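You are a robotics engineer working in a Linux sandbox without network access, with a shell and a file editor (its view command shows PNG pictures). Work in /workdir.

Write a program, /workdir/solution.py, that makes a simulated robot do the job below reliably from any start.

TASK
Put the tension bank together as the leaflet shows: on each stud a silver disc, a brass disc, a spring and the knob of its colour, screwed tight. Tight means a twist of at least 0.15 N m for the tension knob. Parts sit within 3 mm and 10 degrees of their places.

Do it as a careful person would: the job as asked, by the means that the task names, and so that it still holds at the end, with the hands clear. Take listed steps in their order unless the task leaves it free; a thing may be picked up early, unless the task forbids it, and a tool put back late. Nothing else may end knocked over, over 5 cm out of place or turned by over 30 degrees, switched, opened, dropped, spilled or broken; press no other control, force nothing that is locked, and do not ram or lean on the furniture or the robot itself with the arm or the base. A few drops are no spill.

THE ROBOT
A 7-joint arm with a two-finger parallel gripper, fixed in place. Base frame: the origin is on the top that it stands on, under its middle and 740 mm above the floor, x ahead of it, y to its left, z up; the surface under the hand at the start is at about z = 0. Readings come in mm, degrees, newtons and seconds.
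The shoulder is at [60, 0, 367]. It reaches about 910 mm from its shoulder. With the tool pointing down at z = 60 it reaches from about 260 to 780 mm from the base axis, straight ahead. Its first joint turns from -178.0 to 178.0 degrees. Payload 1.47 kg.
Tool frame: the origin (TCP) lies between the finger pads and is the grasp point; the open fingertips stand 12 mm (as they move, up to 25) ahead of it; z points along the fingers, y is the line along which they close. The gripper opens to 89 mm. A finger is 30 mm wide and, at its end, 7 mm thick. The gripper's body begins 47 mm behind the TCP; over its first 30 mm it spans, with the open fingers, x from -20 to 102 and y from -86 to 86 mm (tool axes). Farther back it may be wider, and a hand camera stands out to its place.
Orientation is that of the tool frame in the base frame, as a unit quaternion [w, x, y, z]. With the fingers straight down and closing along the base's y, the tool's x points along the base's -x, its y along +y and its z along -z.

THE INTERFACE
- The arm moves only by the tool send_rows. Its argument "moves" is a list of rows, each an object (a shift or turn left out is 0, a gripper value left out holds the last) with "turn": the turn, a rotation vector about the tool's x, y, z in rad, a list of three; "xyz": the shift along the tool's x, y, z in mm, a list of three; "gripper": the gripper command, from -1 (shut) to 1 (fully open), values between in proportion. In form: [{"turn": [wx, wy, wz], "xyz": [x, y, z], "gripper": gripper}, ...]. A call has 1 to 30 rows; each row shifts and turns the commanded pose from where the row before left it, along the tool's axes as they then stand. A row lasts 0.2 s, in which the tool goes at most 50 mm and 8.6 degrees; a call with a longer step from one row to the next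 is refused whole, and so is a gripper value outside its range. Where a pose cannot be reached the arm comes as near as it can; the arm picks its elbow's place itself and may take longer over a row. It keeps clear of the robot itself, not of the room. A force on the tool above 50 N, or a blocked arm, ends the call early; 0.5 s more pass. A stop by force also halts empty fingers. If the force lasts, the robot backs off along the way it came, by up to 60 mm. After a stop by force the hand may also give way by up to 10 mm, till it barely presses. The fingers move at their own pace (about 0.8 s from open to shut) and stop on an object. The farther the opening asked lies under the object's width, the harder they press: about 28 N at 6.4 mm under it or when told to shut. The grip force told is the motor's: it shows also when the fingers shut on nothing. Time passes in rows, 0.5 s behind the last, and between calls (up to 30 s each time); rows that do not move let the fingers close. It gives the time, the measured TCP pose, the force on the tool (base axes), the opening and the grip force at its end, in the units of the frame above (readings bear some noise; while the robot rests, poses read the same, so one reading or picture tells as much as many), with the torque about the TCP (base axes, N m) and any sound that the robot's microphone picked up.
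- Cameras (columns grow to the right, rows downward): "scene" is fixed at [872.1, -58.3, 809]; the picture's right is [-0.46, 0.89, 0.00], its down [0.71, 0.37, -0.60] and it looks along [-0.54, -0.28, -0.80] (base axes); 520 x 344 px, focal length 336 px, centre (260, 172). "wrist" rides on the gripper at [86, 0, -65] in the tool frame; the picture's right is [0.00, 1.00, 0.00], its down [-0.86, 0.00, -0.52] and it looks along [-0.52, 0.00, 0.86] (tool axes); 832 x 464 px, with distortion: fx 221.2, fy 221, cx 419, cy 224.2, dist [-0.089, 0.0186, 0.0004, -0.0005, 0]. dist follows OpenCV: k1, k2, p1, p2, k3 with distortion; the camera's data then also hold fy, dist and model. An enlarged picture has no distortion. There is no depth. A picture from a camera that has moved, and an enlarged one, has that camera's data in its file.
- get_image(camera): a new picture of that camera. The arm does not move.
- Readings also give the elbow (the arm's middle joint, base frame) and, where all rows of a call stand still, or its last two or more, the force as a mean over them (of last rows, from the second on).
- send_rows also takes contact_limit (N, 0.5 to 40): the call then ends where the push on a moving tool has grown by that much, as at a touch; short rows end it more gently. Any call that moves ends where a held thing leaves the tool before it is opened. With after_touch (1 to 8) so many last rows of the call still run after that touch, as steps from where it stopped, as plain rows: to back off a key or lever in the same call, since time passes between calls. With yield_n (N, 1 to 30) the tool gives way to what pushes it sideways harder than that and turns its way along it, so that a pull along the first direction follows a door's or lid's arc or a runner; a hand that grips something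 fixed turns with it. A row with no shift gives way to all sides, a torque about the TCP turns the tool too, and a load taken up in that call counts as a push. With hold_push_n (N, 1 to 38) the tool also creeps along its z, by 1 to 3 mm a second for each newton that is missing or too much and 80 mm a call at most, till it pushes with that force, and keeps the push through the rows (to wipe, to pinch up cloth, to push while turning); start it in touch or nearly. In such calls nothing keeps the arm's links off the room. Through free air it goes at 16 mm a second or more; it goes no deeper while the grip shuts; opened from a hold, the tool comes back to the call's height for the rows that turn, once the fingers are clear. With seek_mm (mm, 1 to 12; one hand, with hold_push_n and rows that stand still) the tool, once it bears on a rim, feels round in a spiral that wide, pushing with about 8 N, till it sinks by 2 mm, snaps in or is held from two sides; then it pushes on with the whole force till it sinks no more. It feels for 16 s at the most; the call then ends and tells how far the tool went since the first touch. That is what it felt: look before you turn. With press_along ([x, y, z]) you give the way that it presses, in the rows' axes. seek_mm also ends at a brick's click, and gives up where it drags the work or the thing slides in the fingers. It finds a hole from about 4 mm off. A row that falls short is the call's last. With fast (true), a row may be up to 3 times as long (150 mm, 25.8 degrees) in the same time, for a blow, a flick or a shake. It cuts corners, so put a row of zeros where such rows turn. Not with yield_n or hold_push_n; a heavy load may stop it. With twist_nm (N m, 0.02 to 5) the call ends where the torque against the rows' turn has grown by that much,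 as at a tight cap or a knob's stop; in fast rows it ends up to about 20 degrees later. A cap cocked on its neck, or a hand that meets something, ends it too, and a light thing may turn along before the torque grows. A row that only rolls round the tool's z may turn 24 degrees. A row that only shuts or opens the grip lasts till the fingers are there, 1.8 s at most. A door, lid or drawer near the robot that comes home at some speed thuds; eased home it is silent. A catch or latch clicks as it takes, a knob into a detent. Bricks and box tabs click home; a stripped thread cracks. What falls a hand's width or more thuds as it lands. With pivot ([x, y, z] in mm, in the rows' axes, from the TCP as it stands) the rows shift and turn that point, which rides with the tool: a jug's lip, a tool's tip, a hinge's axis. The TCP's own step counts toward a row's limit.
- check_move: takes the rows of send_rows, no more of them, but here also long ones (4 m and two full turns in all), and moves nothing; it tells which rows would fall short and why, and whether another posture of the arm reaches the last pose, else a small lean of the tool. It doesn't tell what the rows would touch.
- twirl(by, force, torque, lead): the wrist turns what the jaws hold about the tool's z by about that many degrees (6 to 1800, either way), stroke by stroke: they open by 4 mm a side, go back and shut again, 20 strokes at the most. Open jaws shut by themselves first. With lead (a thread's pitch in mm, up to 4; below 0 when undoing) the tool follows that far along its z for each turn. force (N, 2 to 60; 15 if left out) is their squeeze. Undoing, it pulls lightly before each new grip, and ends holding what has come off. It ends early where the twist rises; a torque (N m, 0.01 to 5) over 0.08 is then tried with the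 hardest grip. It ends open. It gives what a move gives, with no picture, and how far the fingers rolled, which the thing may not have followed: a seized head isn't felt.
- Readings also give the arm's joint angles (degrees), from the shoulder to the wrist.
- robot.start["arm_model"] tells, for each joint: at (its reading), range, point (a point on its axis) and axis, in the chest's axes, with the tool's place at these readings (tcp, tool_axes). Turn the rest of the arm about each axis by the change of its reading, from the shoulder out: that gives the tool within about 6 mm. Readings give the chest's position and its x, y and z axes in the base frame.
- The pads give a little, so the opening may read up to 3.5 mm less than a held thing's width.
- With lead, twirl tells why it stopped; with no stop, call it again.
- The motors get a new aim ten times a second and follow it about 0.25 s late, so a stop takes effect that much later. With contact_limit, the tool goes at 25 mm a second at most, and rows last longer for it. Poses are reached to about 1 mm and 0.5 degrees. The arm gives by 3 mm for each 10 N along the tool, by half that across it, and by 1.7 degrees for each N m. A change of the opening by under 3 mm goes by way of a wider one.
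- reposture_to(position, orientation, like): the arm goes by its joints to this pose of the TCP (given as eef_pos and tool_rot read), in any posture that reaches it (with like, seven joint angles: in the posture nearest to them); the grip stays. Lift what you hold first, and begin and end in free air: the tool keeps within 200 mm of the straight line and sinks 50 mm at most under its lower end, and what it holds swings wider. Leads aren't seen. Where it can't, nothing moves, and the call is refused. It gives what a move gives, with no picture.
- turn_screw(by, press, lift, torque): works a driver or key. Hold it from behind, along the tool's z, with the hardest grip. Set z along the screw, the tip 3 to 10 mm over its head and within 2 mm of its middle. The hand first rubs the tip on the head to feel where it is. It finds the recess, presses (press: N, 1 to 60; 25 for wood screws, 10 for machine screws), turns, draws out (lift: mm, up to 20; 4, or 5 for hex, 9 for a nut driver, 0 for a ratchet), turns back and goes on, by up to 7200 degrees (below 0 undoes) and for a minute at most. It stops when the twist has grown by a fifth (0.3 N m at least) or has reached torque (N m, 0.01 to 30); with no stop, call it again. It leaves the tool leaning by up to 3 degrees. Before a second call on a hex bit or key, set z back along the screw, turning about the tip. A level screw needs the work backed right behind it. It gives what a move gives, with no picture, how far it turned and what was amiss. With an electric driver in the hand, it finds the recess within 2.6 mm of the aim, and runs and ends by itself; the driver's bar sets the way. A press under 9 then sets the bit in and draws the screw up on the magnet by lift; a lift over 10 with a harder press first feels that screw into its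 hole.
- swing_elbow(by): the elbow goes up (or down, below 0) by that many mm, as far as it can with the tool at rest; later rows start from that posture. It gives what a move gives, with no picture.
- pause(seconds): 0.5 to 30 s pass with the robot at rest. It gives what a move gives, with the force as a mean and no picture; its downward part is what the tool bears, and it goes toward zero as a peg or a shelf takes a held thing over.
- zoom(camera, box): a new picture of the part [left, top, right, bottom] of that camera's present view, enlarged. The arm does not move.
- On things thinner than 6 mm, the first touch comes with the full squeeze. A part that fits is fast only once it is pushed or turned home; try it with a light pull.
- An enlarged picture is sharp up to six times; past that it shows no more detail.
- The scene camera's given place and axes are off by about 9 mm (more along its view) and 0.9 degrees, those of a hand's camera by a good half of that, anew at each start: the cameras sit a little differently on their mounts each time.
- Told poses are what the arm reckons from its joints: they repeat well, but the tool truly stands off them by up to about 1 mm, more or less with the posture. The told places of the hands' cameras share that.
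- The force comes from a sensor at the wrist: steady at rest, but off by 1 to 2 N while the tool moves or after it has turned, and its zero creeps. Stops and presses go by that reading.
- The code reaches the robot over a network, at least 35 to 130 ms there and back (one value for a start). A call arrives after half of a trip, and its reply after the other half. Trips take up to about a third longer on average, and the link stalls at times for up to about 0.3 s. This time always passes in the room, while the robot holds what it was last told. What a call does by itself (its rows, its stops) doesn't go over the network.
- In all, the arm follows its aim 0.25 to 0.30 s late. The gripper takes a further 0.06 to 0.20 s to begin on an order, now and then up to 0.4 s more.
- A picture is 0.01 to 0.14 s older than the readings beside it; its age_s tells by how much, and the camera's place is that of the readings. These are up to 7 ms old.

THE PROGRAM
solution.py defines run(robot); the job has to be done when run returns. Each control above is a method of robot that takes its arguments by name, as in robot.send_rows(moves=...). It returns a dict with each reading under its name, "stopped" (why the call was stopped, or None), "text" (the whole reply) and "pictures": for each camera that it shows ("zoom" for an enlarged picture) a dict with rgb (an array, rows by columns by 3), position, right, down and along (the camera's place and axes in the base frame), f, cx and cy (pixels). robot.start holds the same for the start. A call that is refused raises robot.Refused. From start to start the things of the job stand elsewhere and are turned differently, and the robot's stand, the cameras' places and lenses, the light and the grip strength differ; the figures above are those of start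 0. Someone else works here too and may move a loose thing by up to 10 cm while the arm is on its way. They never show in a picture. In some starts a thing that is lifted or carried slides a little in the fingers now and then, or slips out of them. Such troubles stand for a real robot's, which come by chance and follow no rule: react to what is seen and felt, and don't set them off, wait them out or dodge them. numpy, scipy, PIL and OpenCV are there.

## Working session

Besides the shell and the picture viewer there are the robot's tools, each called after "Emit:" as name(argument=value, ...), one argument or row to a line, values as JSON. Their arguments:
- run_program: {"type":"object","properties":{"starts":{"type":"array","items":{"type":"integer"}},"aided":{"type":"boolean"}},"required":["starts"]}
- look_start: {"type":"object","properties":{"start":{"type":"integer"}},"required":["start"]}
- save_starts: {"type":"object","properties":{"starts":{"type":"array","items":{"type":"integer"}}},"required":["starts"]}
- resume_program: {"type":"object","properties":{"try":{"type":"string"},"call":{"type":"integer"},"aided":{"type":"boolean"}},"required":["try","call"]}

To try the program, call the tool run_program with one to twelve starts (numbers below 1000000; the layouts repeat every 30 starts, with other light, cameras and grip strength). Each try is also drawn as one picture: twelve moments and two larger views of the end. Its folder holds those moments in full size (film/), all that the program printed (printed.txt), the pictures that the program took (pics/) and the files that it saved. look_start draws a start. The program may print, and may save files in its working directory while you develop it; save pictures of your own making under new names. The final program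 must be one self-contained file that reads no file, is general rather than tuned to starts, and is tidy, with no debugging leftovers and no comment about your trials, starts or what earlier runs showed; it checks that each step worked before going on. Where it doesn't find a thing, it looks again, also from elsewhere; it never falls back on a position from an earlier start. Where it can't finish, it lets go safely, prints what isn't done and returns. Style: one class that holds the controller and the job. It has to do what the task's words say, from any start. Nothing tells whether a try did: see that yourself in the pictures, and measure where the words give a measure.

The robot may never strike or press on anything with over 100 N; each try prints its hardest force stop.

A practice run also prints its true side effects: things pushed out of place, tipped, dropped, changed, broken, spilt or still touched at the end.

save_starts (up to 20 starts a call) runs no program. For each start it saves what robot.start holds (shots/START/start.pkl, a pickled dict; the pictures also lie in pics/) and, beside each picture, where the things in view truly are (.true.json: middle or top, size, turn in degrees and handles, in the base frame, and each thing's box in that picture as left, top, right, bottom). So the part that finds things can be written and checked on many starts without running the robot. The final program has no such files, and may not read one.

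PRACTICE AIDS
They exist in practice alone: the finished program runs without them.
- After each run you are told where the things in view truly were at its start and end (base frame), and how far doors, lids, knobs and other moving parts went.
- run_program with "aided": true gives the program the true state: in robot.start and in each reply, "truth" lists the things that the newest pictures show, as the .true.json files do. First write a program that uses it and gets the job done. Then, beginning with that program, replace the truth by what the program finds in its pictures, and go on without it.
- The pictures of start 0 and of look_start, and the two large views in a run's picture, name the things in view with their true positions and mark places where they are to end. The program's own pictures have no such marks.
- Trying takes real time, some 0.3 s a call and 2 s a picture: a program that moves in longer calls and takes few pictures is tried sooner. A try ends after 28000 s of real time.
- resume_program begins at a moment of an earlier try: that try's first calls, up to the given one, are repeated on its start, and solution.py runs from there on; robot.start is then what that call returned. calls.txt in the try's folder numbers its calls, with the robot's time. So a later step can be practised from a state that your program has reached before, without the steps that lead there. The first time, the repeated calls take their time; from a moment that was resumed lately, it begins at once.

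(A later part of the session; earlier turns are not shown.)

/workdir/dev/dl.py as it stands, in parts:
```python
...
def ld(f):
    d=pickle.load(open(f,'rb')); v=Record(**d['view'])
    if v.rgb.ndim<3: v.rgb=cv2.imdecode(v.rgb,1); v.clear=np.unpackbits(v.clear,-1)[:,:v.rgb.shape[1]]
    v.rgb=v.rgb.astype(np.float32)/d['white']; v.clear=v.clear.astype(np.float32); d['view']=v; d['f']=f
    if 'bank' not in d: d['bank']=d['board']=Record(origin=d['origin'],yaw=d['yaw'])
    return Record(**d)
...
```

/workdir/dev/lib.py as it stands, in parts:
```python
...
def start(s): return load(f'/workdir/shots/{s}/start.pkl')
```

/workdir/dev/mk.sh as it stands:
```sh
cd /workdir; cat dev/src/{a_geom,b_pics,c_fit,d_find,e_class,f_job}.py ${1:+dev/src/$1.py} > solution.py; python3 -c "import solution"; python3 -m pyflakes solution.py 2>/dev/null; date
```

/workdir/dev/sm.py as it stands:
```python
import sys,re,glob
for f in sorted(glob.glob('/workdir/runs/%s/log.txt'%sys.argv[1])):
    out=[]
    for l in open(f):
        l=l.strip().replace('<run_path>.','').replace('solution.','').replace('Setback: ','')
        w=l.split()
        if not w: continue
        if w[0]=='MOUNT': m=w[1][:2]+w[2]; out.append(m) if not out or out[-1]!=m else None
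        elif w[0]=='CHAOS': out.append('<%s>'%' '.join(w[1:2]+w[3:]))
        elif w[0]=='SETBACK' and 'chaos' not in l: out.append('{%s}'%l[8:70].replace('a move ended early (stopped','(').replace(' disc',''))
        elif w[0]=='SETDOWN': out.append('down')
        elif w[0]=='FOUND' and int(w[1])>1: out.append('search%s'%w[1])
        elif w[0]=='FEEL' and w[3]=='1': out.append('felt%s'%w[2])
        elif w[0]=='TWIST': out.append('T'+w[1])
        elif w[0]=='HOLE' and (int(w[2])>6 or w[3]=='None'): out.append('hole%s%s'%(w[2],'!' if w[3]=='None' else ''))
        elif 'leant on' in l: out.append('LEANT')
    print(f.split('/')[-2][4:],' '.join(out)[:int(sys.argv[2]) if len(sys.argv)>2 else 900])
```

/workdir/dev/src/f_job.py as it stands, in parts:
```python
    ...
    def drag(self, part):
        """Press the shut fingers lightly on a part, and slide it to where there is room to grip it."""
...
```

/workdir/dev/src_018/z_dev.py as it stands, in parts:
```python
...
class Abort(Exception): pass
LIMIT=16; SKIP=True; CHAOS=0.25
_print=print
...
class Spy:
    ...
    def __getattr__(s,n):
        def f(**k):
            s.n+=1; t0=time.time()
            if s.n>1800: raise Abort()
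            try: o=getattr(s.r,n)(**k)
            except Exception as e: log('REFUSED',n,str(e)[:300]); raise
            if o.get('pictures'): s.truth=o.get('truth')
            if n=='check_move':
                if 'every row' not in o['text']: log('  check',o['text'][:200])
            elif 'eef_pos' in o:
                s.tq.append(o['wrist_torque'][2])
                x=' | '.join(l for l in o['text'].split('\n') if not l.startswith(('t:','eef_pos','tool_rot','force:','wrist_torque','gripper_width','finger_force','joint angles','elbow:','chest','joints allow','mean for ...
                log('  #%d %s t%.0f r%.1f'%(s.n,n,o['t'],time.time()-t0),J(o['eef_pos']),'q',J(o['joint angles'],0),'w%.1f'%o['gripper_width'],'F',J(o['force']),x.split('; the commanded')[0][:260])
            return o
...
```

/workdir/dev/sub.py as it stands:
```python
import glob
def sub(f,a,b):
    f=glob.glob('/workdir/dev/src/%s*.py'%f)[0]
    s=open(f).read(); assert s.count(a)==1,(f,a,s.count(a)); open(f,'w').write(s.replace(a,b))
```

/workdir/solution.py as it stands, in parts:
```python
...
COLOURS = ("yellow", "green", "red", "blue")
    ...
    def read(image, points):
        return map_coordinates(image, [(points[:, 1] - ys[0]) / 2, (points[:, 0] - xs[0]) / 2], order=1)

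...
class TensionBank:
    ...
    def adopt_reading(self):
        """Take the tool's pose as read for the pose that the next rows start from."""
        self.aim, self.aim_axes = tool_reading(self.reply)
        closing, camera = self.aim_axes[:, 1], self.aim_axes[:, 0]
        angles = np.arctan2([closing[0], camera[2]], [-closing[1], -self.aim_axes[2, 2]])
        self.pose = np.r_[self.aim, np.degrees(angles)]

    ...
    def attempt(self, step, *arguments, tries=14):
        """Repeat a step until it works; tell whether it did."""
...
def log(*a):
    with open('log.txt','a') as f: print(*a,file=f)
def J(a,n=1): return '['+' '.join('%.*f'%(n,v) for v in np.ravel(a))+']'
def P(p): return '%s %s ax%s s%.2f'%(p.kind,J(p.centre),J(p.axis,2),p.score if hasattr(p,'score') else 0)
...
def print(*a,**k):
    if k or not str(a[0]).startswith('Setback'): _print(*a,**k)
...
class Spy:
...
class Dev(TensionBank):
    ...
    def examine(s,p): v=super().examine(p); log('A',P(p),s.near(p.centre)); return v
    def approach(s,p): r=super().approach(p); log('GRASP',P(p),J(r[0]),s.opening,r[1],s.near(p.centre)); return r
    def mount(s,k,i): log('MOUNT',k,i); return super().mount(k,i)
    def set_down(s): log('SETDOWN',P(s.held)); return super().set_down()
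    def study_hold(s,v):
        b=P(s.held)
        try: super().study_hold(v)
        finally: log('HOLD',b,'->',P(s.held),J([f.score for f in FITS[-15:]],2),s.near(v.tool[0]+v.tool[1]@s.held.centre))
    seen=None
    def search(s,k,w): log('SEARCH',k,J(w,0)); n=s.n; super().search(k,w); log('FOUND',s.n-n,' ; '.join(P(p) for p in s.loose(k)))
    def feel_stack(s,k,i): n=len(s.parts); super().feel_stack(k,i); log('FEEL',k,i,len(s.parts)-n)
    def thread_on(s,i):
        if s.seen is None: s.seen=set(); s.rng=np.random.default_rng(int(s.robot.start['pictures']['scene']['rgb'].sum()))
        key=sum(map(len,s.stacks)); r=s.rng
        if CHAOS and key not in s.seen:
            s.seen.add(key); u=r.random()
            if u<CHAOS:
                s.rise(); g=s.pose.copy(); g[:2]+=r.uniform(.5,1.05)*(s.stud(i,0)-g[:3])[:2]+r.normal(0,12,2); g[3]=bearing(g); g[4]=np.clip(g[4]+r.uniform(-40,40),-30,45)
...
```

```bash
cd /workdir; export OMP_NUM_THREADS=1 OPENBLAS_NUM_THREADS=1; cat > dev/mkres.py <<'E'
# usage: mkres.py RUN PIC [LAYERS]  -> solution.py that resumes with the state of that picture
exec(open('dev/dl.py').read())
import sys,base64,subprocess
states={}
for spec in sys.argv[2:]:
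    r,n=spec.split(':'); d=ld('runs/%s/v%03d.pkl'%(r,int(n))); s=int(r.split('start')[1]); st=lib.start(s%30)
    v=d.view; 
    pics=sorted(glob.glob('runs/%s/v*.pkl'%r)); w=ld(pics[0]).view
    S=dict(bank=d.bank,board=d.board,stacks=d.stacks,parts=d.parts,leaflet=d.leaflet,camera_origin=d.cam[0],camera_axes=d.cam[1],white=d.white,arm=st['arm_model'],
           lens=Record(focal=w.focal,middle=w.middle,size=w.rgb.shape[1::-1]),held=d.held and Record(**d.held),spoilt_places=[],opening=d.width)
    states[tuple(v.tool[0])]=S; print(r,'call',d.call)
subprocess.run('bash dev/mk.sh z_dev',shell=True)
open('solution.py','a').write('''
import base64
STATES=pickle.loads(base64.b64decode(%r))
CHAOS=0
def run(robot):
    C=Dev.__new__(Dev); C.robot=Spy(robot); C.reply=robot.start
    vars(C).update(STATES[min(STATES,key=lambda k:np.linalg.norm(np.array(k)-robot.start['eef_pos']))]); C.adopt_reading()
    try:
        todo=[(name or c,i) for layer,name in enumerate(("silver","brass","spring",None)) for i,c in enumerate(COLOURS) if len(C.stacks[i])<=layer]
        for k,i in todo[:%d]: print(k,i,C.attempt(C.mount,k,i))
    except Abort: print('ABORTED')
'''%(base64.b64encode(pickle.dumps(states)),int(sys.argv[1])))
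E
python3 - <<'E'
exec(open('/workdir/dev/sub.py').read())
sub('z_dev','''    seen=None
''','''    def drag(s,p): log('DRAG',P(p)); super().drag(p)
    def drags(s,p):
        for pose,sh in super().drags(p): log('SLIDE',J(pose),J(sh),'to',J(p.centre+sh)); yield pose,sh
    seen=None
''')
E
python3 dev/mkres.py 1 018_start89:25 018_start73:34 018_start68:52; sed -n 76,84p runs/018_start89/calls.txt | cut -c1-150
```

```text
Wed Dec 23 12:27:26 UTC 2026
018_start89 call 80
018_start73 call 136
018_start68 call 289
76 121.4 s get_image
77 127.2 s reposture_to
78 127.3 s zoom
79 133.7 s reposture_to
80 133.8 s zoom
81 139.9 s reposture_to
82 140.1 s zoom
83 146.5 s reposture_to
84 146.7 s zoom
```

Emit:
resume_program(
  try="018_start89",
  call=80,
  aided=true,
)

```text
start 89: the program crashed; ended at 178 s after 23 calls; force stops 0; side effects: tension lower0 is still touched; picture: runs/019_start89/film.png
truly, at the start (base frame, mm): lower tension disc middle [200.0, 420.0, 19.0], turned 0.0 degrees; upper tension disc middle [590.0, 420.0, 19.0], turned 0.0 degrees; cone spring middle [62.0, 300.0, 16.0], turned -30.0 degrees; lower tension disc middle [135.0, 420.0, 19.0], turned 0.0 degrees; upper tension disc middle [655.0, 420.0, 19.0], turned 0.0 degrees; cone spring middle [266.0, 263.0, 16.0], turned -148.0 degrees; lower tension disc middle [200.0, 355.0, 19.0], turned 0.0 degrees; upper tension disc middle [590.0, 355.0, 19.0], turned 0.0 degrees; cone spring middle [167.0, 309.0, 16.0], turned -31.0 degrees; lower tension disc middle [135.0, 355.0, 19.0], turned 0.0 degrees; upper tension disc middle [655.0, 355.0, 19.0], turned 0.0 degrees; cone spring middle [255.0, 170.0, 16.0], turned -176.0 degrees; tension knob middle [351.0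, 176.0, 16.0], turned -165.0 degrees; tension knob middle [567.0, 170.0, 16.0], turned 105.0 degrees; tension knob middle [707.0, 487.0, 14.0], turned -176.0 degrees; tension knob middle [751.0, 233.0, 16.0], turned 19.0 degrees
truly, at the end (base frame, mm): lower tension disc middle [277.0, 373.0, 39.0], turned -34.0 degrees; upper tension disc middle [590.0, 420.0, 19.0], turned 0.0 degrees; cone spring middle [62.0, 300.0, 16.0], turned -30.0 degrees; lower tension disc middle [135.0, 420.0, 19.0], turned 0.0 degrees; upper tension disc middle [655.0, 420.0, 19.0], turned 0.0 degrees; cone spring middle [266.0, 263.0, 16.0], turned -148.0 degrees; lower tension disc middle [200.0, 355.0, 19.0], turned 0.0 degrees; upper tension disc middle [590.0, 355.0, 19.0], turned 0.0 degrees; cone spring middle [167.0, 309.0, 16.0], turned -31.0 degrees; lower tension disc middle [297.0, 335.0, 31.0], turned -16.0 degrees; upper tension disc middle [655.0, 355.0, 19.0], turned 0.0 degrees; cone spring middle [255.0, 170.0, 16.0], turned -176.0 degrees; tension knob middle [351.0, 176.0, 16.0], turned -165.0 degrees; tension knob middle [567.0, 170.0, 16.0], turned 105.0 degrees; tension knob middle [707.0, 487.0, 14.0], turned -176.0 degrees; tension knob middle [751.0, 233.0, 16.0], turned 19.0 degrees
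Traceback (most recent call last):
  File "solution.py", line 1655, in run
    for k,i in todo[:1]: print(k,i,C.attempt(C.mount,k,i))
                                   ~~~~~~~~~^^^^^^^^^^^^^
  File "solution.py", line 1491, in attempt
    if step(*arguments) is not False:
       ~~~~^^^^^^^^^^^^
  File "solution.py", line 1606, in mount
    def mount(s,k,i): log('MOUNT',k,i); return super().mount(k,i)
                                               ~~~~~~~~~~~~~^^^^^
  File "solution.py", line 1513, in mount
    if not self.thread_on(index):
           ~~~~~~~~~~~~~~^^^^^^^
  File "solution.py", line 1619, in thread_on
    if s.seen is None: s.seen=set(); s.rng=np.random.default_rng(int(s.robot.start['pictures']['scene']['rgb'].sum()))
                                                                     ~~~~~~~~~~~~~~~~~~~~~~~~~^^^^^^^^^
KeyError: 'scene'
```

```bash
cd /workdir; cut -c1-330 runs/019_start89/log.txt; sed -i "s/rgb'\].sum()))/rgb'].sum())) if CHAOS else None/" dev/src/z_dev.py; grep -n "default_rng" dev/src/z_dev.py
```

```text
MOUNT silver 1
DRAG silver [297.0 355.0 30.5] ax[0.00 0.00 1.00] s0.75
  #1 reposture_to t135 r0.9 [258.6 301.0 130.6] q [55 2 2 156 0 17 -0] w49.6 F [-0.3 0.4 0.0] 
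 pic 1 examine [259 301 131 56 5]
A silver [297.0 355.3 30.5] ax[0.00 0.00 1.00] s0.75 TRUE lower tension disc d[0.0 -0.3 3.5] tilt 12
  #3 send_rows t139 r2.6 [258.6 300.9 130.5] q [55 2 2 156 0 17 -0] w0.0 F [-0.3 0.3 0.1] 
SLIDE [296.2 359.2 57.2 101.3 0.0] [-26.0 15.0 0.0] to [271.0 370.3 30.5]
  #4 reposture_to t143 r2.3 [296.5 358.7 119.9] q [54 15 3 138 -2 27 -44] w0.0 F [-0.5 0.1 0.5] 
  #6 send_rows t144 r0.8 [296.0 359.2 81.2] q [54 22 2 137 -2 21 -43] w0.0 F [0.0 0.2 0.3] 
  #7 send_rows t147 r3.5 [295.8 359.1 62.2] q [54 25 2 136 -3 18 -42] w0.0 F [0.0 0.0 0.4] stopped in row 12: the force on the tool changed by as much as was asked
  #8 send_rows t151 r11.6 [271.3 375.2 56.9] q [58 26 2 136 -4 17 -38] w0.0 F [1.0 -0.1 4.1] 
  #9 send_rows t152 r2.8 [270.3 374.5 117.6] q [56 16 4 138 -2 27 -39] w0.0 F [0.1 0.0 0.0] 
  #10 send_rows t154 r1.1 [270.4 374.7 117.4] q [56 16 4 138 -2 27 -39] w50.0 F [0.0 -0.2 0.2] 
SEARCH silver [271 370 30]
  #11 reposture_to t156 r1.3 [233.4 309.5 206.2] q [59 -16 2 159 1 27 -0] w49.6 F [-0.2 0.0 -0.2] 
 pic 2 scan [233 310 206 60 10]
FOUND 1 silver [135.2 419.1 18.5] ax[0.00 0.00 1.00] s0.72 ; silver [200.1 354.4 18.5] ax[-0.00 -0.00 1.00] s0.66 ; silver [276.9 371.5 30.5] ax[0.00 0.00 1.00] s0.69
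MOUNT silver 1
  #13 reposture_to t161 r3.2 [241.5 315.8 130.1] q [58 3 2 155 -0 17 1] w49.6 F [-0.2 -0.4 0.2] 
 pic 3 examine [242 316 130 60 5]
A silver [276.5 371.5 30.5] ax[0.00 0.00 1.00] s0.69 TRUE lower tension disc d[0.5 0.5 0.5] tilt 0
  #15 reposture_to t168 r4.5 [271.0 381.3 120.4] q [53 15 7 138 6 24 -66] w50.0 F [-0.5 -0.2 0.0] 
  #17 send_rows t169 r0.9 [270.6 381.8 85.9] q [55 21 5 138 9 19 -68] w49.6 F [-0.2 -0.1 0.0] 
GRASP silver [276.5 371.5 30.5] ax[0.00 0.00 1.00] s0.69 [270.8 381.4 48.1 119.8 5.0] 50 True TRUE lower tension disc d[0.5 0.5 0.5] tilt 0
 pic 4 pick [271 381 86 120 5]
GRASP silver [276.9 371.9 30.5] ax[0.00 0.00 1.00] s0.69 [271.2 381.8 48.1 119.8 5.0] 50 False TRUE lower tension disc d[0.1 0.1 0.5] tilt 0
  #20 send_rows t172 r1.4 [270.6 381.9 71.8] q [55 24 5 137 9 17 -68] w49.6 F [-0.5 0.3 0.2] 
  #21 send_rows t175 r2.3 [271.1 381.3 47.4] q [54 28 6 136 9 14 -69] w49.6 F [0.3 -0.3 0.1] 
  #22 send_rows t176 r2.4 [271.1 381.3 47.4] q [55 28 5 136 8 14 -68] w31.6 F [0.2 -0.3 -0.2] 
  #23 send_rows t178 r2.8 [271.4 381.6 56.0] q [55 27 5 137 8 15 -68] w31.6 F [0.5 0.0 -0.1] 
67:        if s.seen is None: s.seen=set(); s.rng=np.random.default_rng(int(s.robot.start['pictures']['scene']['rgb'].sum())) if CHAOS else None
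```

```bash
cd /workdir; sed -i 's/LIMIT=16; SKIP=True; CHAOS=0.25/LIMIT=24; SKIP=False; CHAOS=0.25/; s/if s.n>1800/if s.n>2500/' dev/src/z_dev.py; sed -i "s/        elif w\[0\]=='SETDOWN'/        elif w[0]=='DRAG': out.append('DRAG')\n        elif w[0]=='SETDOWN'/" dev/sm.py; bash dev/mk.sh z_dev; df -h /workdir | tail -1
```

```text
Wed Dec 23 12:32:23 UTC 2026
/dev/vda        252G  6.2G   75G   8% /
```

Emit:
run_program(
  starts=[64,67,68,71,73,89,90,92,106,110,114,117],
  aided=true,
)

```text
start 64: the program ran to its end; ended at 3923 s after 2490 calls; force stops 0; side effects: none; picture: runs/020_start64/film.png
truly, at the start (base frame, mm): lower tension disc middle [550.0, -420.0, 19.0], turned 180.0 degrees; upper tension disc middle [160.0, -420.0, 19.0], turned 180.0 degrees; cone spring middle [572.0, -155.0, 16.0], turned 117.0 degrees; lower tension disc middle [615.0, -420.0, 19.0], turned 180.0 degrees; upper tension disc middle [95.0, -420.0, 19.0], turned 180.0 degrees; cone spring middle [442.0, -404.0, 16.0], turned -12.0 degrees; lower tension disc middle [550.0, -355.0, 19.0], turned 180.0 degrees; cone spring middle [426.0, -192.0, 16.0], turned 122.0 degrees; lower tension disc middle [615.0, -355.0, 19.0], turned 180.0 degrees; cone spring middle [337.0, -163.0, 16.0], turned -153.0 degrees; tension knob middle [278.0, -194.0, 16.0], turned -13.0 degrees; tension bank board middle [355.0, -305.0, 10.0], turned 180.0 degrees; tension bank middle [355.0, -335.0, 38.0], turned 180.0 degrees
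truly, at the end (base frame, mm): lower tension disc middle [322.0, -335.0, 31.0], turned 126.0 degrees; upper tension disc middle [452.0, -335.0, 35.0], turned -175.0 degrees; cone spring middle [257.0, -336.0, 46.0], turned 103.0 degrees; upper tension disc middle [388.0, -336.0, 36.0], turned 171.0 degrees; cone spring middle [322.0, -334.0, 46.0], turned -120.0 degrees; lower tension disc middle [388.0, -335.0, 31.0], turned 122.0 degrees; upper tension disc middle [257.0, -335.0, 35.0], turned 167.0 degrees; cone spring middle [453.0, -336.0, 46.0], turned 117.0 degrees; lower tension disc middle [257.0, -335.0, 30.0], turned 162.0 degrees; upper tension disc middle [322.0, -335.0, 36.0], turned 161.0 degrees; cone spring middle [322.0, -334.0, 59.0], turned -165.0 degrees; tension knob middle [452.0, -335.0, 62.0], turned 67.0 degrees; tension knob middle [387.0, -335.0, 62.0], turned -171.0 degrees; tension knob middle [345.0, -306.0, 42.0], turned 158.0 degrees; tension knob middle [257.0, -335.0, 62.0], turned 87.0 degrees; tension bank middle [355.0, -335.0, 38.0], turned 180.0 degrees
Not done: the red knob is not tight

start 67: the program ran to its end; ended at 1530 s after 669 calls; force stops 0; side effects: none; picture: runs/020_start67/film.png
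truly, at the start (base frame, mm): lower tension disc middle [550.0, -420.0, 19.0], turned 180.0 degrees; upper tension disc middle [160.0, -420.0, 19.0], turned 180.0 degrees; cone spring middle [336.0, -433.0, 16.0], turned -2.0 degrees; lower tension disc middle [615.0, -420.0, 19.0], turned 180.0 degrees; upper tension disc middle [95.0, -420.0, 19.0], turned 180.0 degrees; cone spring middle [496.0, -420.0, 16.0], turned -119.0 degrees; lower tension disc middle [550.0, -355.0, 19.0], turned 180.0 degrees; upper tension disc middle [160.0, -355.0, 19.0], turned 180.0 degrees; cone spring middle [683.0, -364.0, 16.0], turned -67.0 degrees; lower tension disc middle [615.0, -355.0, 19.0], turned 180.0 degrees; upper tension disc middle [95.0, -355.0, 19.0], turned 180.0 degrees; cone spring middle [417.0, -151.0, 16.0], turned -34.0 degrees; tension knob middle [42.0, -484.0, 8.0], turned -157.0 degrees; tension knob middle [291.0, -423.0, 16.0], turned -46.0 degrees; tension knob middle [382.0, -248.0, 16.0], turned -160.0 degrees; tension knob middle [134.0, -187.0, 16.0], turned -123.0 degrees
truly, at the end (base frame, mm): lower tension disc middle [322.0, -334.0, 30.0], turned 128.0 degrees; upper tension disc middle [258.0, -335.0, 35.0], turned 164.0 degrees; cone spring middle [452.0, -336.0, 46.0], turned -157.0 degrees; lower tension disc middle [387.0, -335.0, 30.0], turned 175.0 degrees; upper tension disc middle [452.0, -335.0, 35.0], turned -161.0 degrees; cone spring middle [257.0, -335.0, 46.0], turned -128.0 degrees; lower tension disc middle [257.0, -335.0, 30.0], turned 128.0 degrees; upper tension disc middle [322.0, -334.0, 35.0], turned 156.0 degrees; cone spring middle [387.0, -336.0, 46.0], turned -80.0 degrees; lower tension disc middle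 [453.0, -335.0, 30.0], turned -120.0 degrees; upper tension disc middle [387.0, -335.0, 35.0], turned 176.0 degrees; cone spring middle [323.0, -335.0, 46.0], turned 35.0 degrees; tension knob middle [452.0, -335.0, 62.0], turned -142.0 degrees; tension knob middle [387.0, -335.0, 62.0], turned -58.0 degrees; tension knob middle [322.0, -335.0, 62.0], turned -118.0 degrees; tension knob middle [257.0, -335.0, 62.0], turned -141.0 degrees
The tension bank is assembled and tight.

start 68: the program ran to its end; ended at 2878 s after 1766 calls; force stops 0; side effects: none; picture: runs/020_start68/film.png
truly, at the start (base frame, mm): lower tension disc middle [250.0, 420.0, 19.0], turned 0.0 degrees; upper tension disc middle [640.0, 420.0, 19.0], turned 0.0 degrees; cone spring middle [433.0, 178.0, 16.0], turned 76.0 degrees; lower tension disc middle [185.0, 420.0, 19.0], turned 0.0 degrees; upper tension disc middle [705.0, 420.0, 19.0], turned 0.0 degrees; cone spring middle [123.0, 455.0, 16.0], turned 51.0 degrees; lower tension disc middle [250.0, 355.0, 19.0], turned 0.0 degrees; upper tension disc middle [640.0, 355.0, 19.0], turned 0.0 degrees; cone spring middle [304.0, 240.0, 16.0], turned 69.0 degrees; lower tension disc middle [185.0, 355.0, 19.0], turned 0.0 degrees; upper tension disc middle [705.0, 355.0, 19.0], turned 0.0 degrees; cone spring middle [486.0, 226.0, 16.0], turned 41.0 degrees; tension knob middle [667.0, 286.0, 16.0], turned 159.0 degrees; tension knob middle [755.0, 210.0, 16.0], turned 15.0 degrees; tension knob middle [546.0, 204.0, 16.0], turned 28.0 degrees; tension knob middle [499.0, 422.0, 16.0], turned 80.0 degrees
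truly, at the end (base frame, mm): lower tension disc middle [478.0, 335.0, 31.0], turned -29.0 degrees; upper tension disc middle [638.0, 250.0, 11.0], turned -22.0 degrees; cone spring middle [349.0, 336.0, 46.0], turned 102.0 degrees; lower tension disc middle [348.0, 335.0, 30.0], turned -26.0 degrees; upper tension disc middle [705.0, 420.0, 19.0], turned 0.0 degrees; cone spring middle [123.0, 455.0, 16.0], turned 51.0 degrees; lower tension disc middle [542.0, 334.0, 31.0], turned -29.0 degrees; upper tension disc middle [413.0, 335.0, 35.0], turned 11.0 degrees; cone spring middle [304.0, 240.0, 16.0], turned 69.0 degrees; lower tension disc middle [413.0, 334.0, 30.0], turned -33.0 degrees; upper tension disc middle [348.0, 335.0, 35.0], turned 21.0 degrees; cone spring middle [414.0, 334.0, 46.0], turned 66.0 degrees; tension knob middle [348.0, 335.0, 62.0], turned 139.0 degrees; tension knob middle [413.0, 335.0, 62.0], turned -43.0 degrees; tension knob middle [546.0, 204.0, 16.0], turned 28.0 degrees; tension knob middle [499.0, 422.0, 16.0], turned 80.0 degrees
Not done: no brass disc on the red stud; no brass disc on the blue stud; no spring on the red stud; no spring on the blue stud; no red knob on the red stud; no blue knob on the blue stud

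start 71: the program ran to its end; ended at 3027 s after 2164 calls; force stops 0; side effects: none; picture: runs/020_start71/film.png
truly, at the start (base frame, mm): lower tension disc middle [250.0, 420.0, 19.0], turned 0.0 degrees; upper tension disc middle [640.0, 420.0, 19.0], turned 0.0 degrees; cone spring middle [399.0, 127.0, 8.0], turned -60.0 degrees; lower tension disc middle [185.0, 420.0, 19.0], turned 0.0 degrees; upper tension disc middle [705.0, 420.0, 19.0], turned 0.0 degrees; cone spring middle [376.0, 415.0, 16.0], turned -23.0 degrees; lower tension disc middle [250.0, 355.0, 19.0], turned 0.0 degrees; upper tension disc middle [640.0, 355.0, 19.0], turned 0.0 degrees; cone spring middle [138.0, 478.0, 8.0], turned -5.0 degrees; lower tension disc middle [185.0, 355.0, 19.0], turned 0.0 degrees; upper tension disc middle [705.0, 355.0, 19.0], turned 0.0 degrees; cone spring middle [212.0, 275.0, 16.0], turned 47.0 degrees; tension knob middle [491.0, 438.0, 16.0], turned 69.0 degrees; tension knob middle [482.0, 232.0, 16.0], turned 120.0 degrees; tension knob middle [733.0, 285.0, 16.0], turned -66.0 degrees; tension knob middle [568.0, 444.0, 16.0], turned 55.0 degrees
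truly, at the end (base frame, mm): lower tension disc middle [413.0, 335.0, 31.0], turned -92.0 degrees; upper tension disc middle [347.0, 335.0, 36.0], turned 12.0 degrees; cone spring middle [412.0, 334.0, 46.0], turned 48.0 degrees; lower tension disc middle [348.0, 335.0, 31.0], turned -25.0 degrees; upper tension disc middle [413.0, 334.0, 36.0], turned 10.0 degrees; cone spring middle [347.0, 335.0, 46.0], turned -17.0 degrees; lower tension disc middle [543.0, 334.0, 31.0], turned -29.0 degrees; upper tension disc middle [478.0, 335.0, 36.0], turned 0.0 degrees; cone spring middle [566.0, 185.0, 16.0], turned -81.0 degrees; lower tension disc middle [478.0, 335.0, 31.0], turned -15.0 degrees; upper tension disc middle [543.0, 335.0, 36.0], turned 9.0 degrees; cone spring middle [477.0, 335.0, 46.0], turned 16.0 degrees; tension knob middle [445.0, 426.0, 16.0], turned 62.0 degrees; tension knob middle [482.0, 232.0, 16.0], turned 120.0 degrees; tension knob middle [86.0, 426.0, 16.0], turned 11.0 degrees; tension knob middle [568.0, 444.0, 16.0], turned 55.0 degrees
Not done: no spring on the blue stud; no yellow knob on the yellow stud; no green knob on the green stud; no red knob on the red stud; no blue knob on the blue stud

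start 73: the program ran to its end; ended at 2003 s after 1124 calls; force stops 0; side effects: none; picture: runs/020_start73/film.png
truly, at the start (base frame, mm): lower tension disc middle [250.0, 420.0, 19.0], turned 0.0 degrees; upper tension disc middle [640.0, 420.0, 19.0], turned 0.0 degrees; cone spring middle [195.0, 290.0, 16.0], turned 156.0 degrees; lower tension disc middle [185.0, 420.0, 19.0], turned 0.0 degrees; upper tension disc middle [705.0, 420.0, 19.0], turned 0.0 degrees; cone spring middle [270.0, 179.0, 16.0], turned -141.0 degrees; lower tension disc middle [250.0, 355.0, 19.0], turned 0.0 degrees; upper tension disc middle [640.0, 355.0, 19.0], turned 0.0 degrees; cone spring middle [524.0, 186.0, 16.0], turned 115.0 degrees; lower tension disc middle [185.0, 355.0, 19.0], turned 0.0 degrees; upper tension disc middle [705.0, 355.0, 19.0], turned 0.0 degrees; tension knob middle [574.0, 419.0, 16.0], turned -93.0 degrees; tension knob middle [355.0, 251.0, 16.0], turned 142.0 degrees; tension knob middle [414.0, 175.0, 16.0], turned -47.0 degrees; tension knob middle [529.0, 455.0, 16.0], turned -1.0 degrees; tension bank board middle [445.0, 305.0, 10.0], turned 0.0 degrees
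truly, at the end (base frame, mm): lower tension disc middle [412.0, 334.0, 31.0], turned -31.0 degrees; upper tension disc middle [348.0, 335.0, 35.0], turned 5.0 degrees; cone spring middle [195.0, 290.0, 16.0], turned 156.0 degrees; lower tension disc middle [348.0, 335.0, 30.0], turned -25.0 degrees; upper tension disc middle [705.0, 420.0, 19.0], turned 0.0 degrees; cone spring middle [270.0, 179.0, 16.0], turned -142.0 degrees; lower tension disc middle [477.0, 285.0, 21.0], turned 29.0 degrees; upper tension disc middle [640.0, 355.0, 19.0], turned 0.0 degrees; cone spring middle [348.0, 336.0, 46.0], turned 143.0 degrees; lower tension disc middle [478.0, 335.0, 31.0], turned -16.0 degrees; upper tension disc middle [577.0, 251.0, 11.0], turned -139.0 degrees; cone spring middle [123.0, 455.0, 16.0], turned 14.0 degrees; tension knob middle [348.0, 335.0, 62.0], turned -119.0 degrees; tension knob middle [355.0, 251.0, 16.0], turned 142.0 degrees; tension knob middle [414.0, 175.0, 16.0], turned -47.0 degrees; tension knob middle [531.0, 456.0, 16.0], turned 0.0 degrees
Not done: no silver disc on the blue stud; no brass disc on the green stud; no brass disc on the red stud; no brass disc on the blue stud; no spring on the green stud; no spring on the red stud; no spring on the blue stud; no green knob on the green stud; no red knob on the red stud; no blue knob on the blue stud

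start 89: the program ran to its end; ended at 309 s after 783 calls; force stops 0; side effects: tension lower1 is still touched; picture: runs/020_start89/film.png
truly, at the start (base frame, mm): lower tension disc middle [200.0, 420.0, 19.0], turned 0.0 degrees; upper tension disc middle [590.0, 420.0, 19.0], turned 0.0 degrees; cone spring middle [62.0, 300.0, 16.0], turned -30.0 degrees; lower tension disc middle [135.0, 420.0, 19.0], turned 0.0 degrees; upper tension disc middle [655.0, 420.0, 19.0], turned 0.0 degrees; cone spring middle [266.0, 263.0, 16.0], turned -148.0 degrees; lower tension disc middle [200.0, 355.0, 19.0], turned 0.0 degrees; upper tension disc middle [590.0, 355.0, 19.0], turned 0.0 degrees; cone spring middle [167.0, 309.0, 16.0], turned -31.0 degrees; lower tension disc middle [135.0, 355.0, 19.0], turned 0.0 degrees; upper tension disc middle [655.0, 355.0, 19.0], turned 0.0 degrees; cone spring middle [255.0, 170.0, 16.0], turned -176.0 degrees; tension knob middle [351.0, 176.0, 16.0], turned -165.0 degrees; tension knob middle [567.0, 170.0, 16.0], turned 105.0 degrees; tension knob middle [707.0, 487.0, 14.0], turned -176.0 degrees; tension knob middle [751.0, 233.0, 16.0], turned 19.0 degrees
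truly, at the end (base frame, mm): lower tension disc middle [297.0, 335.0, 31.0], turned -23.0 degrees; upper tension disc middle [590.0, 420.0, 19.0], turned 0.0 degrees; cone spring middle [62.0, 300.0, 16.0], turned -30.0 degrees; lower tension disc middle [366.0, 283.0, 141.0], turned -85.0 degrees; upper tension disc middle [655.0, 420.0, 19.0], turned 0.0 degrees; cone spring middle [266.0, 263.0, 16.0], turned -148.0 degrees; lower tension disc middle [200.0, 355.0, 19.0], turned 0.0 degrees; upper tension disc middle [590.0, 355.0, 19.0], turned 0.0 degrees; cone spring middle [167.0, 309.0, 16.0], turned -31.0 degrees; upper tension disc middle [655.0, 355.0, 19.0], turned 0.0 degrees; cone spring middle [255.0, 170.0, 16.0], turned -176.0 degrees; tension knob middle [351.0, 176.0, 16.0], turned -165.0 degrees; tension knob middle [567.0, 170.0, 16.0], turned 105.0 degrees; tension knob middle [707.0, 487.0, 14.0], turned -176.0 degrees; tension knob middle [751.0, 233.0, 16.0], turned 19.0 degrees; tension bank middle [395.0, 335.0, 38.0], turned 0.0 degrees
ABORTED

start 90: the program ran to its end; ended at 2068 s after 1021 calls; force stops 0; side effects: none; picture: runs/020_start90/film.png
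truly, at the start (base frame, mm): lower tension disc middle [550.0, -420.0, 19.0], turned 180.0 degrees; upper tension disc middle [160.0, -420.0, 19.0], turned 180.0 degrees; cone spring middle [361.0, -261.0, 16.0], turned 65.0 degrees; lower tension disc middle [615.0, -420.0, 19.0], turned 180.0 degrees; upper tension disc middle [95.0, -420.0, 19.0], turned 180.0 degrees; cone spring middle [391.0, -452.0, 16.0], turned -107.0 degrees; lower tension disc middle [550.0, -355.0, 19.0], turned 180.0 degrees; upper tension disc middle [160.0, -355.0, 19.0], turned 180.0 degrees; cone spring middle [348.0, -200.0, 16.0], turned -58.0 degrees; lower tension disc middle [615.0, -355.0, 19.0], turned 180.0 degrees; upper tension disc middle [95.0, -355.0, 19.0], turned 180.0 degrees; cone spring middle [652.0, -128.0, 8.0], turned -55.0 degrees; tension knob middle [231.0, -420.0, 16.0], turned 140.0 degrees; tension knob middle [162.0, -163.0, 16.0], turned 163.0 degrees; tension knob middle [9.0, -435.0, 16.0], turned -42.0 degrees; tension knob middle [282.0, -425.0, 16.0], turned -114.0 degrees
truly, at the end (base frame, mm): lower tension disc middle [323.0, -335.0, 31.0], turned 129.0 degrees; upper tension disc middle [322.0, -335.0, 36.0], turned 158.0 degrees; cone spring middle [452.0, -335.0, 46.0], turned 89.0 degrees; lower tension disc middle [452.0, -335.0, 30.0], turned -136.0 degrees; upper tension disc middle [257.0, -336.0, 36.0], turned -24.0 degrees; cone spring middle [323.0, -336.0, 46.0], turned -104.0 degrees; lower tension disc middle [387.0, -335.0, 30.0], turned -135.0 degrees; upper tension disc middle [387.0, -335.0, 35.0], turned 165.0 degrees; cone spring middle [257.0, -336.0, 46.0], turned 143.0 degrees; lower tension disc middle [257.0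, -335.0, 31.0], turned 104.0 degrees; upper tension disc middle [452.0, -335.0, 35.0], turned 164.0 degrees; cone spring middle [388.0, -335.0, 46.0], turned -19.0 degrees; tension knob middle [452.0, -335.0, 62.0], turned -147.0 degrees; tension knob middle [387.0, -335.0, 62.0], turned 129.0 degrees; tension knob middle [257.0, -335.0, 62.0], turned -8.0 degrees; tension knob middle [535.0, -216.0, 16.0], turned -68.0 degrees
ABORTED

start 92: the program ran to its end; ended at 1718 s after 802 calls; force stops 0; side effects: none; picture: runs/020_start92/film.png
truly, at the start (base frame, mm): lower tension disc middle [403.0, 191.0, 19.0], turned -45.0 degrees; upper tension disc middle [679.0, -85.0, 19.0], turned -45.0 degrees; cone spring middle [223.0, -42.0, 8.0], turned 153.0 degrees; lower tension disc middle [357.0, 237.0, 19.0], turned -45.0 degrees; upper tension disc middle [725.0, -131.0, 19.0], turned -45.0 degrees; cone spring middle [409.0, 284.0, 8.0], turned -95.0 degrees; lower tension disc middle [357.0, 145.0, 19.0], turned -45.0 degrees; upper tension disc middle [633.0, -131.0, 19.0], turned -45.0 degrees; cone spring middle [432.0, -117.0, 16.0], turned -17.0 degrees; lower tension disc middle [311.0, 191.0, 19.0], turned -45.0 degrees; upper tension disc middle [679.0, -177.0, 19.0], turned -45.0 degrees; cone spring middle [218.0, 160.0, 16.0], turned 103.0 degrees; tension knob middle [653.0, -287.0, 16.0], turned 59.0 degrees; tension knob middle [634.0, -29.0, 16.0], turned 119.0 degrees; tension knob middle [450.0, -238.0, 16.0], turned 140.0 degrees; tension knob middle [583.0, -327.0, 16.0], turned 25.0 degrees
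truly, at the end (base frame, mm): lower tension disc middle [412.0, 62.0, 30.0], turned -143.0 degrees; upper tension disc middle [412.0, 61.0, 35.0], turned -29.0 degrees; cone spring middle [410.0, 62.0, 46.0], turned 84.0 degrees; lower tension disc middle [457.0, 16.0, 30.0], turned -74.0 degrees; upper tension disc middle [458.0, 16.0, 35.0], turned -33.0 degrees; cone spring middle [505.0, -29.0, 46.0], turned -131.0 degrees; lower tension disc middle [549.0, -77.0, 30.0], turned -23.0 degrees; upper tension disc middle [503.0, -30.0, 35.0], turned -37.0 degrees; cone spring middle [551.0, -77.0, 46.0], turned -8.0 degrees; lower tension disc middle [504.0, -30.0, 30.0], turned -105.0 degrees; upper tension disc middle [550.0, -77.0, 35.0], turned 29.0 degrees; cone spring middle [459.0, 16.0, 46.0], turned 71.0 degrees; tension knob middle [412.0, 62.0, 62.0], turned 61.0 degrees; tension knob middle [458.0, 16.0, 62.0], turned 112.0 degrees; tension knob middle [504.0, -30.0, 62.0], turned 138.0 degrees; tension knob middle [549.0, -76.0, 62.0], turned 16.0 degrees
The tension bank is assembled and tight.

start 106: the program ran to its end; ended at 0 s after 0 calls; force stops 0; side effects: none; picture: runs/020_start106/film.png
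truly, at the start (base frame, mm): lower tension disc middle [350.0, 320.0, 19.0], turned 0.0 degrees; upper tension disc middle [740.0, 320.0, 19.0], turned 0.0 degrees; cone spring middle [217.0, 281.0, 16.0], turned 165.0 degrees; lower tension disc middle [285.0, 320.0, 19.0], turned 0.0 degrees; upper tension disc middle [805.0, 320.0, 19.0], turned 0.0 degrees; cone spring middle [440.0, 97.0, 16.0], turned 32.0 degrees; lower tension disc middle [350.0, 255.0, 19.0], turned 0.0 degrees; upper tension disc middle [740.0, 255.0, 19.0], turned 0.0 degrees; cone spring middle [506.0, 11.0, 8.0], turned 73.0 degrees; lower tension disc middle [285.0, 255.0, 19.0], turned 0.0 degrees; upper tension disc middle [805.0, 255.0, 19.0], turned 0.0 degrees; cone spring middle [489.0, 140.0, 16.0], turned -88.0 degrees; tension knob middle [531.0, 97.0, 16.0], turned 154.0 degrees; tension knob middle [540.0, 321.0, 16.0], turned -118.0 degrees; tension knob middle [621.0, 357.0, 16.0], turned 54.0 degrees; tension knob middle [670.0, -91.0, 8.0], turned 121.0 degrees
truly, at the end (base frame, mm): lower tension disc middle [350.0, 320.0, 19.0], turned 0.0 degrees; upper tension disc middle [740.0, 320.0, 19.0], turned 0.0 degrees; cone spring middle [217.0, 281.0, 16.0], turned 165.0 degrees; lower tension disc middle [285.0, 320.0, 19.0], turned 0.0 degrees; upper tension disc middle [805.0, 320.0, 19.0], turned 0.0 degrees; cone spring middle [440.0, 97.0, 16.0], turned 32.0 degrees; lower tension disc middle [350.0, 255.0, 19.0], turned 0.0 degrees; upper tension disc middle [740.0, 255.0, 19.0], turned 0.0 degrees; cone spring middle [506.0, 11.0, 8.0], turned 73.0 degrees; lower tension disc middle [285.0, 255.0, 19.0], turned 0.0 degrees; upper tension disc middle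 [805.0, 255.0, 19.0], turned 0.0 degrees; cone spring middle [489.0, 140.0, 16.0], turned -88.0 degrees; tension knob middle [531.0, 97.0, 16.0], turned 154.0 degrees; tension knob middle [540.0, 321.0, 16.0], turned -118.0 degrees; tension knob middle [621.0, 357.0, 16.0], turned 54.0 degrees; tension knob middle [670.0, -91.0, 8.0], turned 121.0 degrees
Not done: the bank was not found, so nothing is assembled.

start 110: the program ran to its end; ended at 2016 s after 965 calls; force stops 0; side effects: none; picture: runs/020_start110/film.png
truly, at the start (base frame, mm): lower tension disc middle [250.0, 420.0, 19.0], turned 0.0 degrees; upper tension disc middle [640.0, 420.0, 19.0], turned 0.0 degrees; cone spring middle [133.0, 331.0, 16.0], turned 126.0 degrees; lower tension disc middle [185.0, 420.0, 19.0], turned 0.0 degrees; upper tension disc middle [705.0, 420.0, 19.0], turned 0.0 degrees; cone spring middle [347.0, 454.0, 16.0], turned 72.0 degrees; lower tension disc middle [250.0, 355.0, 19.0], turned 0.0 degrees; upper tension disc middle [640.0, 355.0, 19.0], turned 0.0 degrees; cone spring middle [453.0, 422.0, 16.0], turned -160.0 degrees; lower tension disc middle [185.0, 355.0, 19.0], turned 0.0 degrees; upper tension disc middle [705.0, 355.0, 19.0], turned 0.0 degrees; cone spring middle [402.0, 451.0, 16.0], turned -17.0 degrees; tension knob middle [457.0, 125.0, 8.0], turned 37.0 degrees; tension knob middle [587.0, 454.0, 16.0], turned 74.0 degrees; tension knob middle [395.0, 208.0, 16.0], turned -107.0 degrees; tension knob middle [797.0, 236.0, 16.0], turned -120.0 degrees
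truly, at the end (base frame, mm): lower tension disc middle [478.0, 335.0, 30.0], turned -29.0 degrees; upper tension disc middle [347.0, 335.0, 35.0], turned 154.0 degrees; cone spring middle [543.0, 336.0, 46.0], turned -122.0 degrees; lower tension disc middle [412.0, 334.0, 30.0], turned -33.0 degrees; upper tension disc middle [412.0, 334.0, 35.0], turned 3.0 degrees; cone spring middle [478.0, 336.0, 46.0], turned 73.0 degrees; lower tension disc middle [542.0, 335.0, 30.0], turned -31.0 degrees; upper tension disc middle [478.0, 334.0, 35.0], turned 6.0 degrees; cone spring middle [346.0, 334.0, 46.0], turned -157.0 degrees; lower tension disc middle [347.0, 334.0, 30.0], turned -73.0 degrees; upper tension disc middle [542.0, 335.0, 35.0], turned 6.0 degrees; cone spring middle [413.0, 335.0, 46.0], turned -13.0 degrees; tension knob middle [347.0, 334.0, 62.0], turned -45.0 degrees; tension knob middle [412.0, 335.0, 62.0], turned 35.0 degrees; tension knob middle [477.0, 335.0, 62.0], turned -126.0 degrees; tension knob middle [542.0, 335.0, 62.0], turned -134.0 degrees
The tension bank is assembled and tight.

start 114: the program ran to its end; ended at 2111 s after 1024 calls; force stops 1, the hardest at 50 N; side effects: none; picture: runs/020_start114/film.png
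truly, at the start (base frame, mm): lower tension disc middle [300.0, 420.0, 19.0], turned 0.0 degrees; upper tension disc middle [690.0, 420.0, 19.0], turned 0.0 degrees; cone spring middle [391.0, 444.0, 16.0], turned 28.0 degrees; lower tension disc middle [235.0, 420.0, 19.0], turned 0.0 degrees; upper tension disc middle [755.0, 420.0, 19.0], turned 0.0 degrees; cone spring middle [229.0, 463.0, 16.0], turned -60.0 degrees; lower tension disc middle [300.0, 355.0, 19.0], turned 0.0 degrees; upper tension disc middle [690.0, 355.0, 19.0], turned 0.0 degrees; cone spring middle [524.0, 70.0, 8.0], turned 121.0 degrees; lower tension disc middle [235.0, 355.0, 19.0], turned 0.0 degrees; upper tension disc middle [755.0, 355.0, 19.0], turned 0.0 degrees; cone spring middle [444.0, 450.0, 16.0], turned 160.0 degrees; tension knob middle [739.0, 130.0, 8.0], turned 96.0 degrees; tension knob middle [708.0, 177.0, 16.0], turned -92.0 degrees; tension knob middle [527.0, 219.0, 16.0], turned -127.0 degrees; tension knob middle [466.0, 185.0, 16.0], turned -82.0 degrees
truly, at the end (base frame, mm): lower tension disc middle [593.0, 335.0, 30.0], turned 48.0 degrees; upper tension disc middle [463.0, 335.0, 35.0], turned 4.0 degrees; cone spring middle [463.0, 336.0, 46.0], turned 16.0 degrees; lower tension disc middle [397.0, 335.0, 30.0], turned -32.0 degrees; upper tension disc middle [592.0, 335.0, 35.0], turned -3.0 degrees; cone spring middle [527.0, 334.0, 46.0], turned 56.0 degrees; lower tension disc middle [528.0, 335.0, 30.0], turned -17.0 degrees; upper tension disc middle [398.0, 335.0, 35.0], turned 11.0 degrees; cone spring middle [593.0, 335.0, 46.0], turned -171.0 degrees; lower tension disc middle [463.0, 335.0, 30.0], turned -31.0 degrees; upper tension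 disc middle [528.0, 334.0, 35.0], turned 10.0 degrees; cone spring middle [398.0, 335.0, 46.0], turned 157.0 degrees; tension knob middle [398.0, 335.0, 62.0], turned 22.0 degrees; tension knob middle [463.0, 335.0, 62.0], turned -93.0 degrees; tension knob middle [528.0, 335.0, 62.0], turned -147.0 degrees; tension knob middle [593.0, 335.0, 62.0], turned 116.0 degrees
The tension bank is assembled and tight.

start 117: the program ran to its end; ended at 3041 s after 1692 calls; force stops 0; side effects: tension knob red is still touched; picture: runs/020_start117/film.png
truly, at the start (base frame, mm): lower tension disc middle [403.0, 191.0, 19.0], turned -45.0 degrees; upper tension disc middle [679.0, -85.0, 19.0], turned -45.0 degrees; cone spring middle [451.0, -107.0, 16.0], turned 74.0 degrees; lower tension disc middle [357.0, 237.0, 19.0], turned -45.0 degrees; upper tension disc middle [725.0, -131.0, 19.0], turned -45.0 degrees; cone spring middle [547.0, 45.0, 16.0], turned 76.0 degrees; lower tension disc middle [357.0, 145.0, 19.0], turned -45.0 degrees; upper tension disc middle [633.0, -131.0, 19.0], turned -45.0 degrees; cone spring middle [398.0, 284.0, 8.0], turned -155.0 degrees; lower tension disc middle [311.0, 191.0, 19.0], turned -45.0 degrees; upper tension disc middle [679.0, -177.0, 19.0], turned -45.0 degrees; cone spring middle [335.0, 38.0, 16.0], turned -65.0 degrees; tension knob middle [512.0, -185.0, 16.0], turned -57.0 degrees; tension knob middle [513.0, -267.0, 16.0], turned 74.0 degrees; tension knob middle [583.0, -168.0, 16.0], turned -35.0 degrees; tension knob middle [761.0, -219.0, 16.0], turned -14.0 degrees
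truly, at the end (base frame, mm): lower tension disc middle [550.0, -75.0, 31.0], turned -90.0 degrees; upper tension disc middle [458.0, 16.0, 36.0], turned -39.0 degrees; cone spring middle [459.0, 16.0, 46.0], turned 91.0 degrees; lower tension disc middle [412.0, 61.0, 30.0], turned -71.0 degrees; upper tension disc middle [505.0, -30.0, 36.0], turned -40.0 degrees; cone spring middle [411.0, 62.0, 46.0], turned 75.0 degrees; lower tension disc middle [504.0, -30.0, 31.0], turned -60.0 degrees; upper tension disc middle [550.0, -76.0, 36.0], turned -41.0 degrees; cone spring middle [551.0, -76.0, 46.0], turned 14.0 degrees; lower tension disc middle [458.0, 16.0, 31.0], turned -75.0 degrees; upper tension disc middle [412.0, 62.0, 35.0], turned -19.0 degrees; cone spring middle [504.0, -30.0, 46.0], turned -73.0 degrees; tension knob middle [412.0, 62.0, 62.0], turned -52.0 degrees; tension knob middle [504.0, -30.0, 62.0], turned 107.0 degrees; tension knob middle [505.0, -32.0, 82.0], turned -19.0 degrees; tension knob middle [761.0, -219.0, 16.0], turned -14.0 degrees
ABORTED
```

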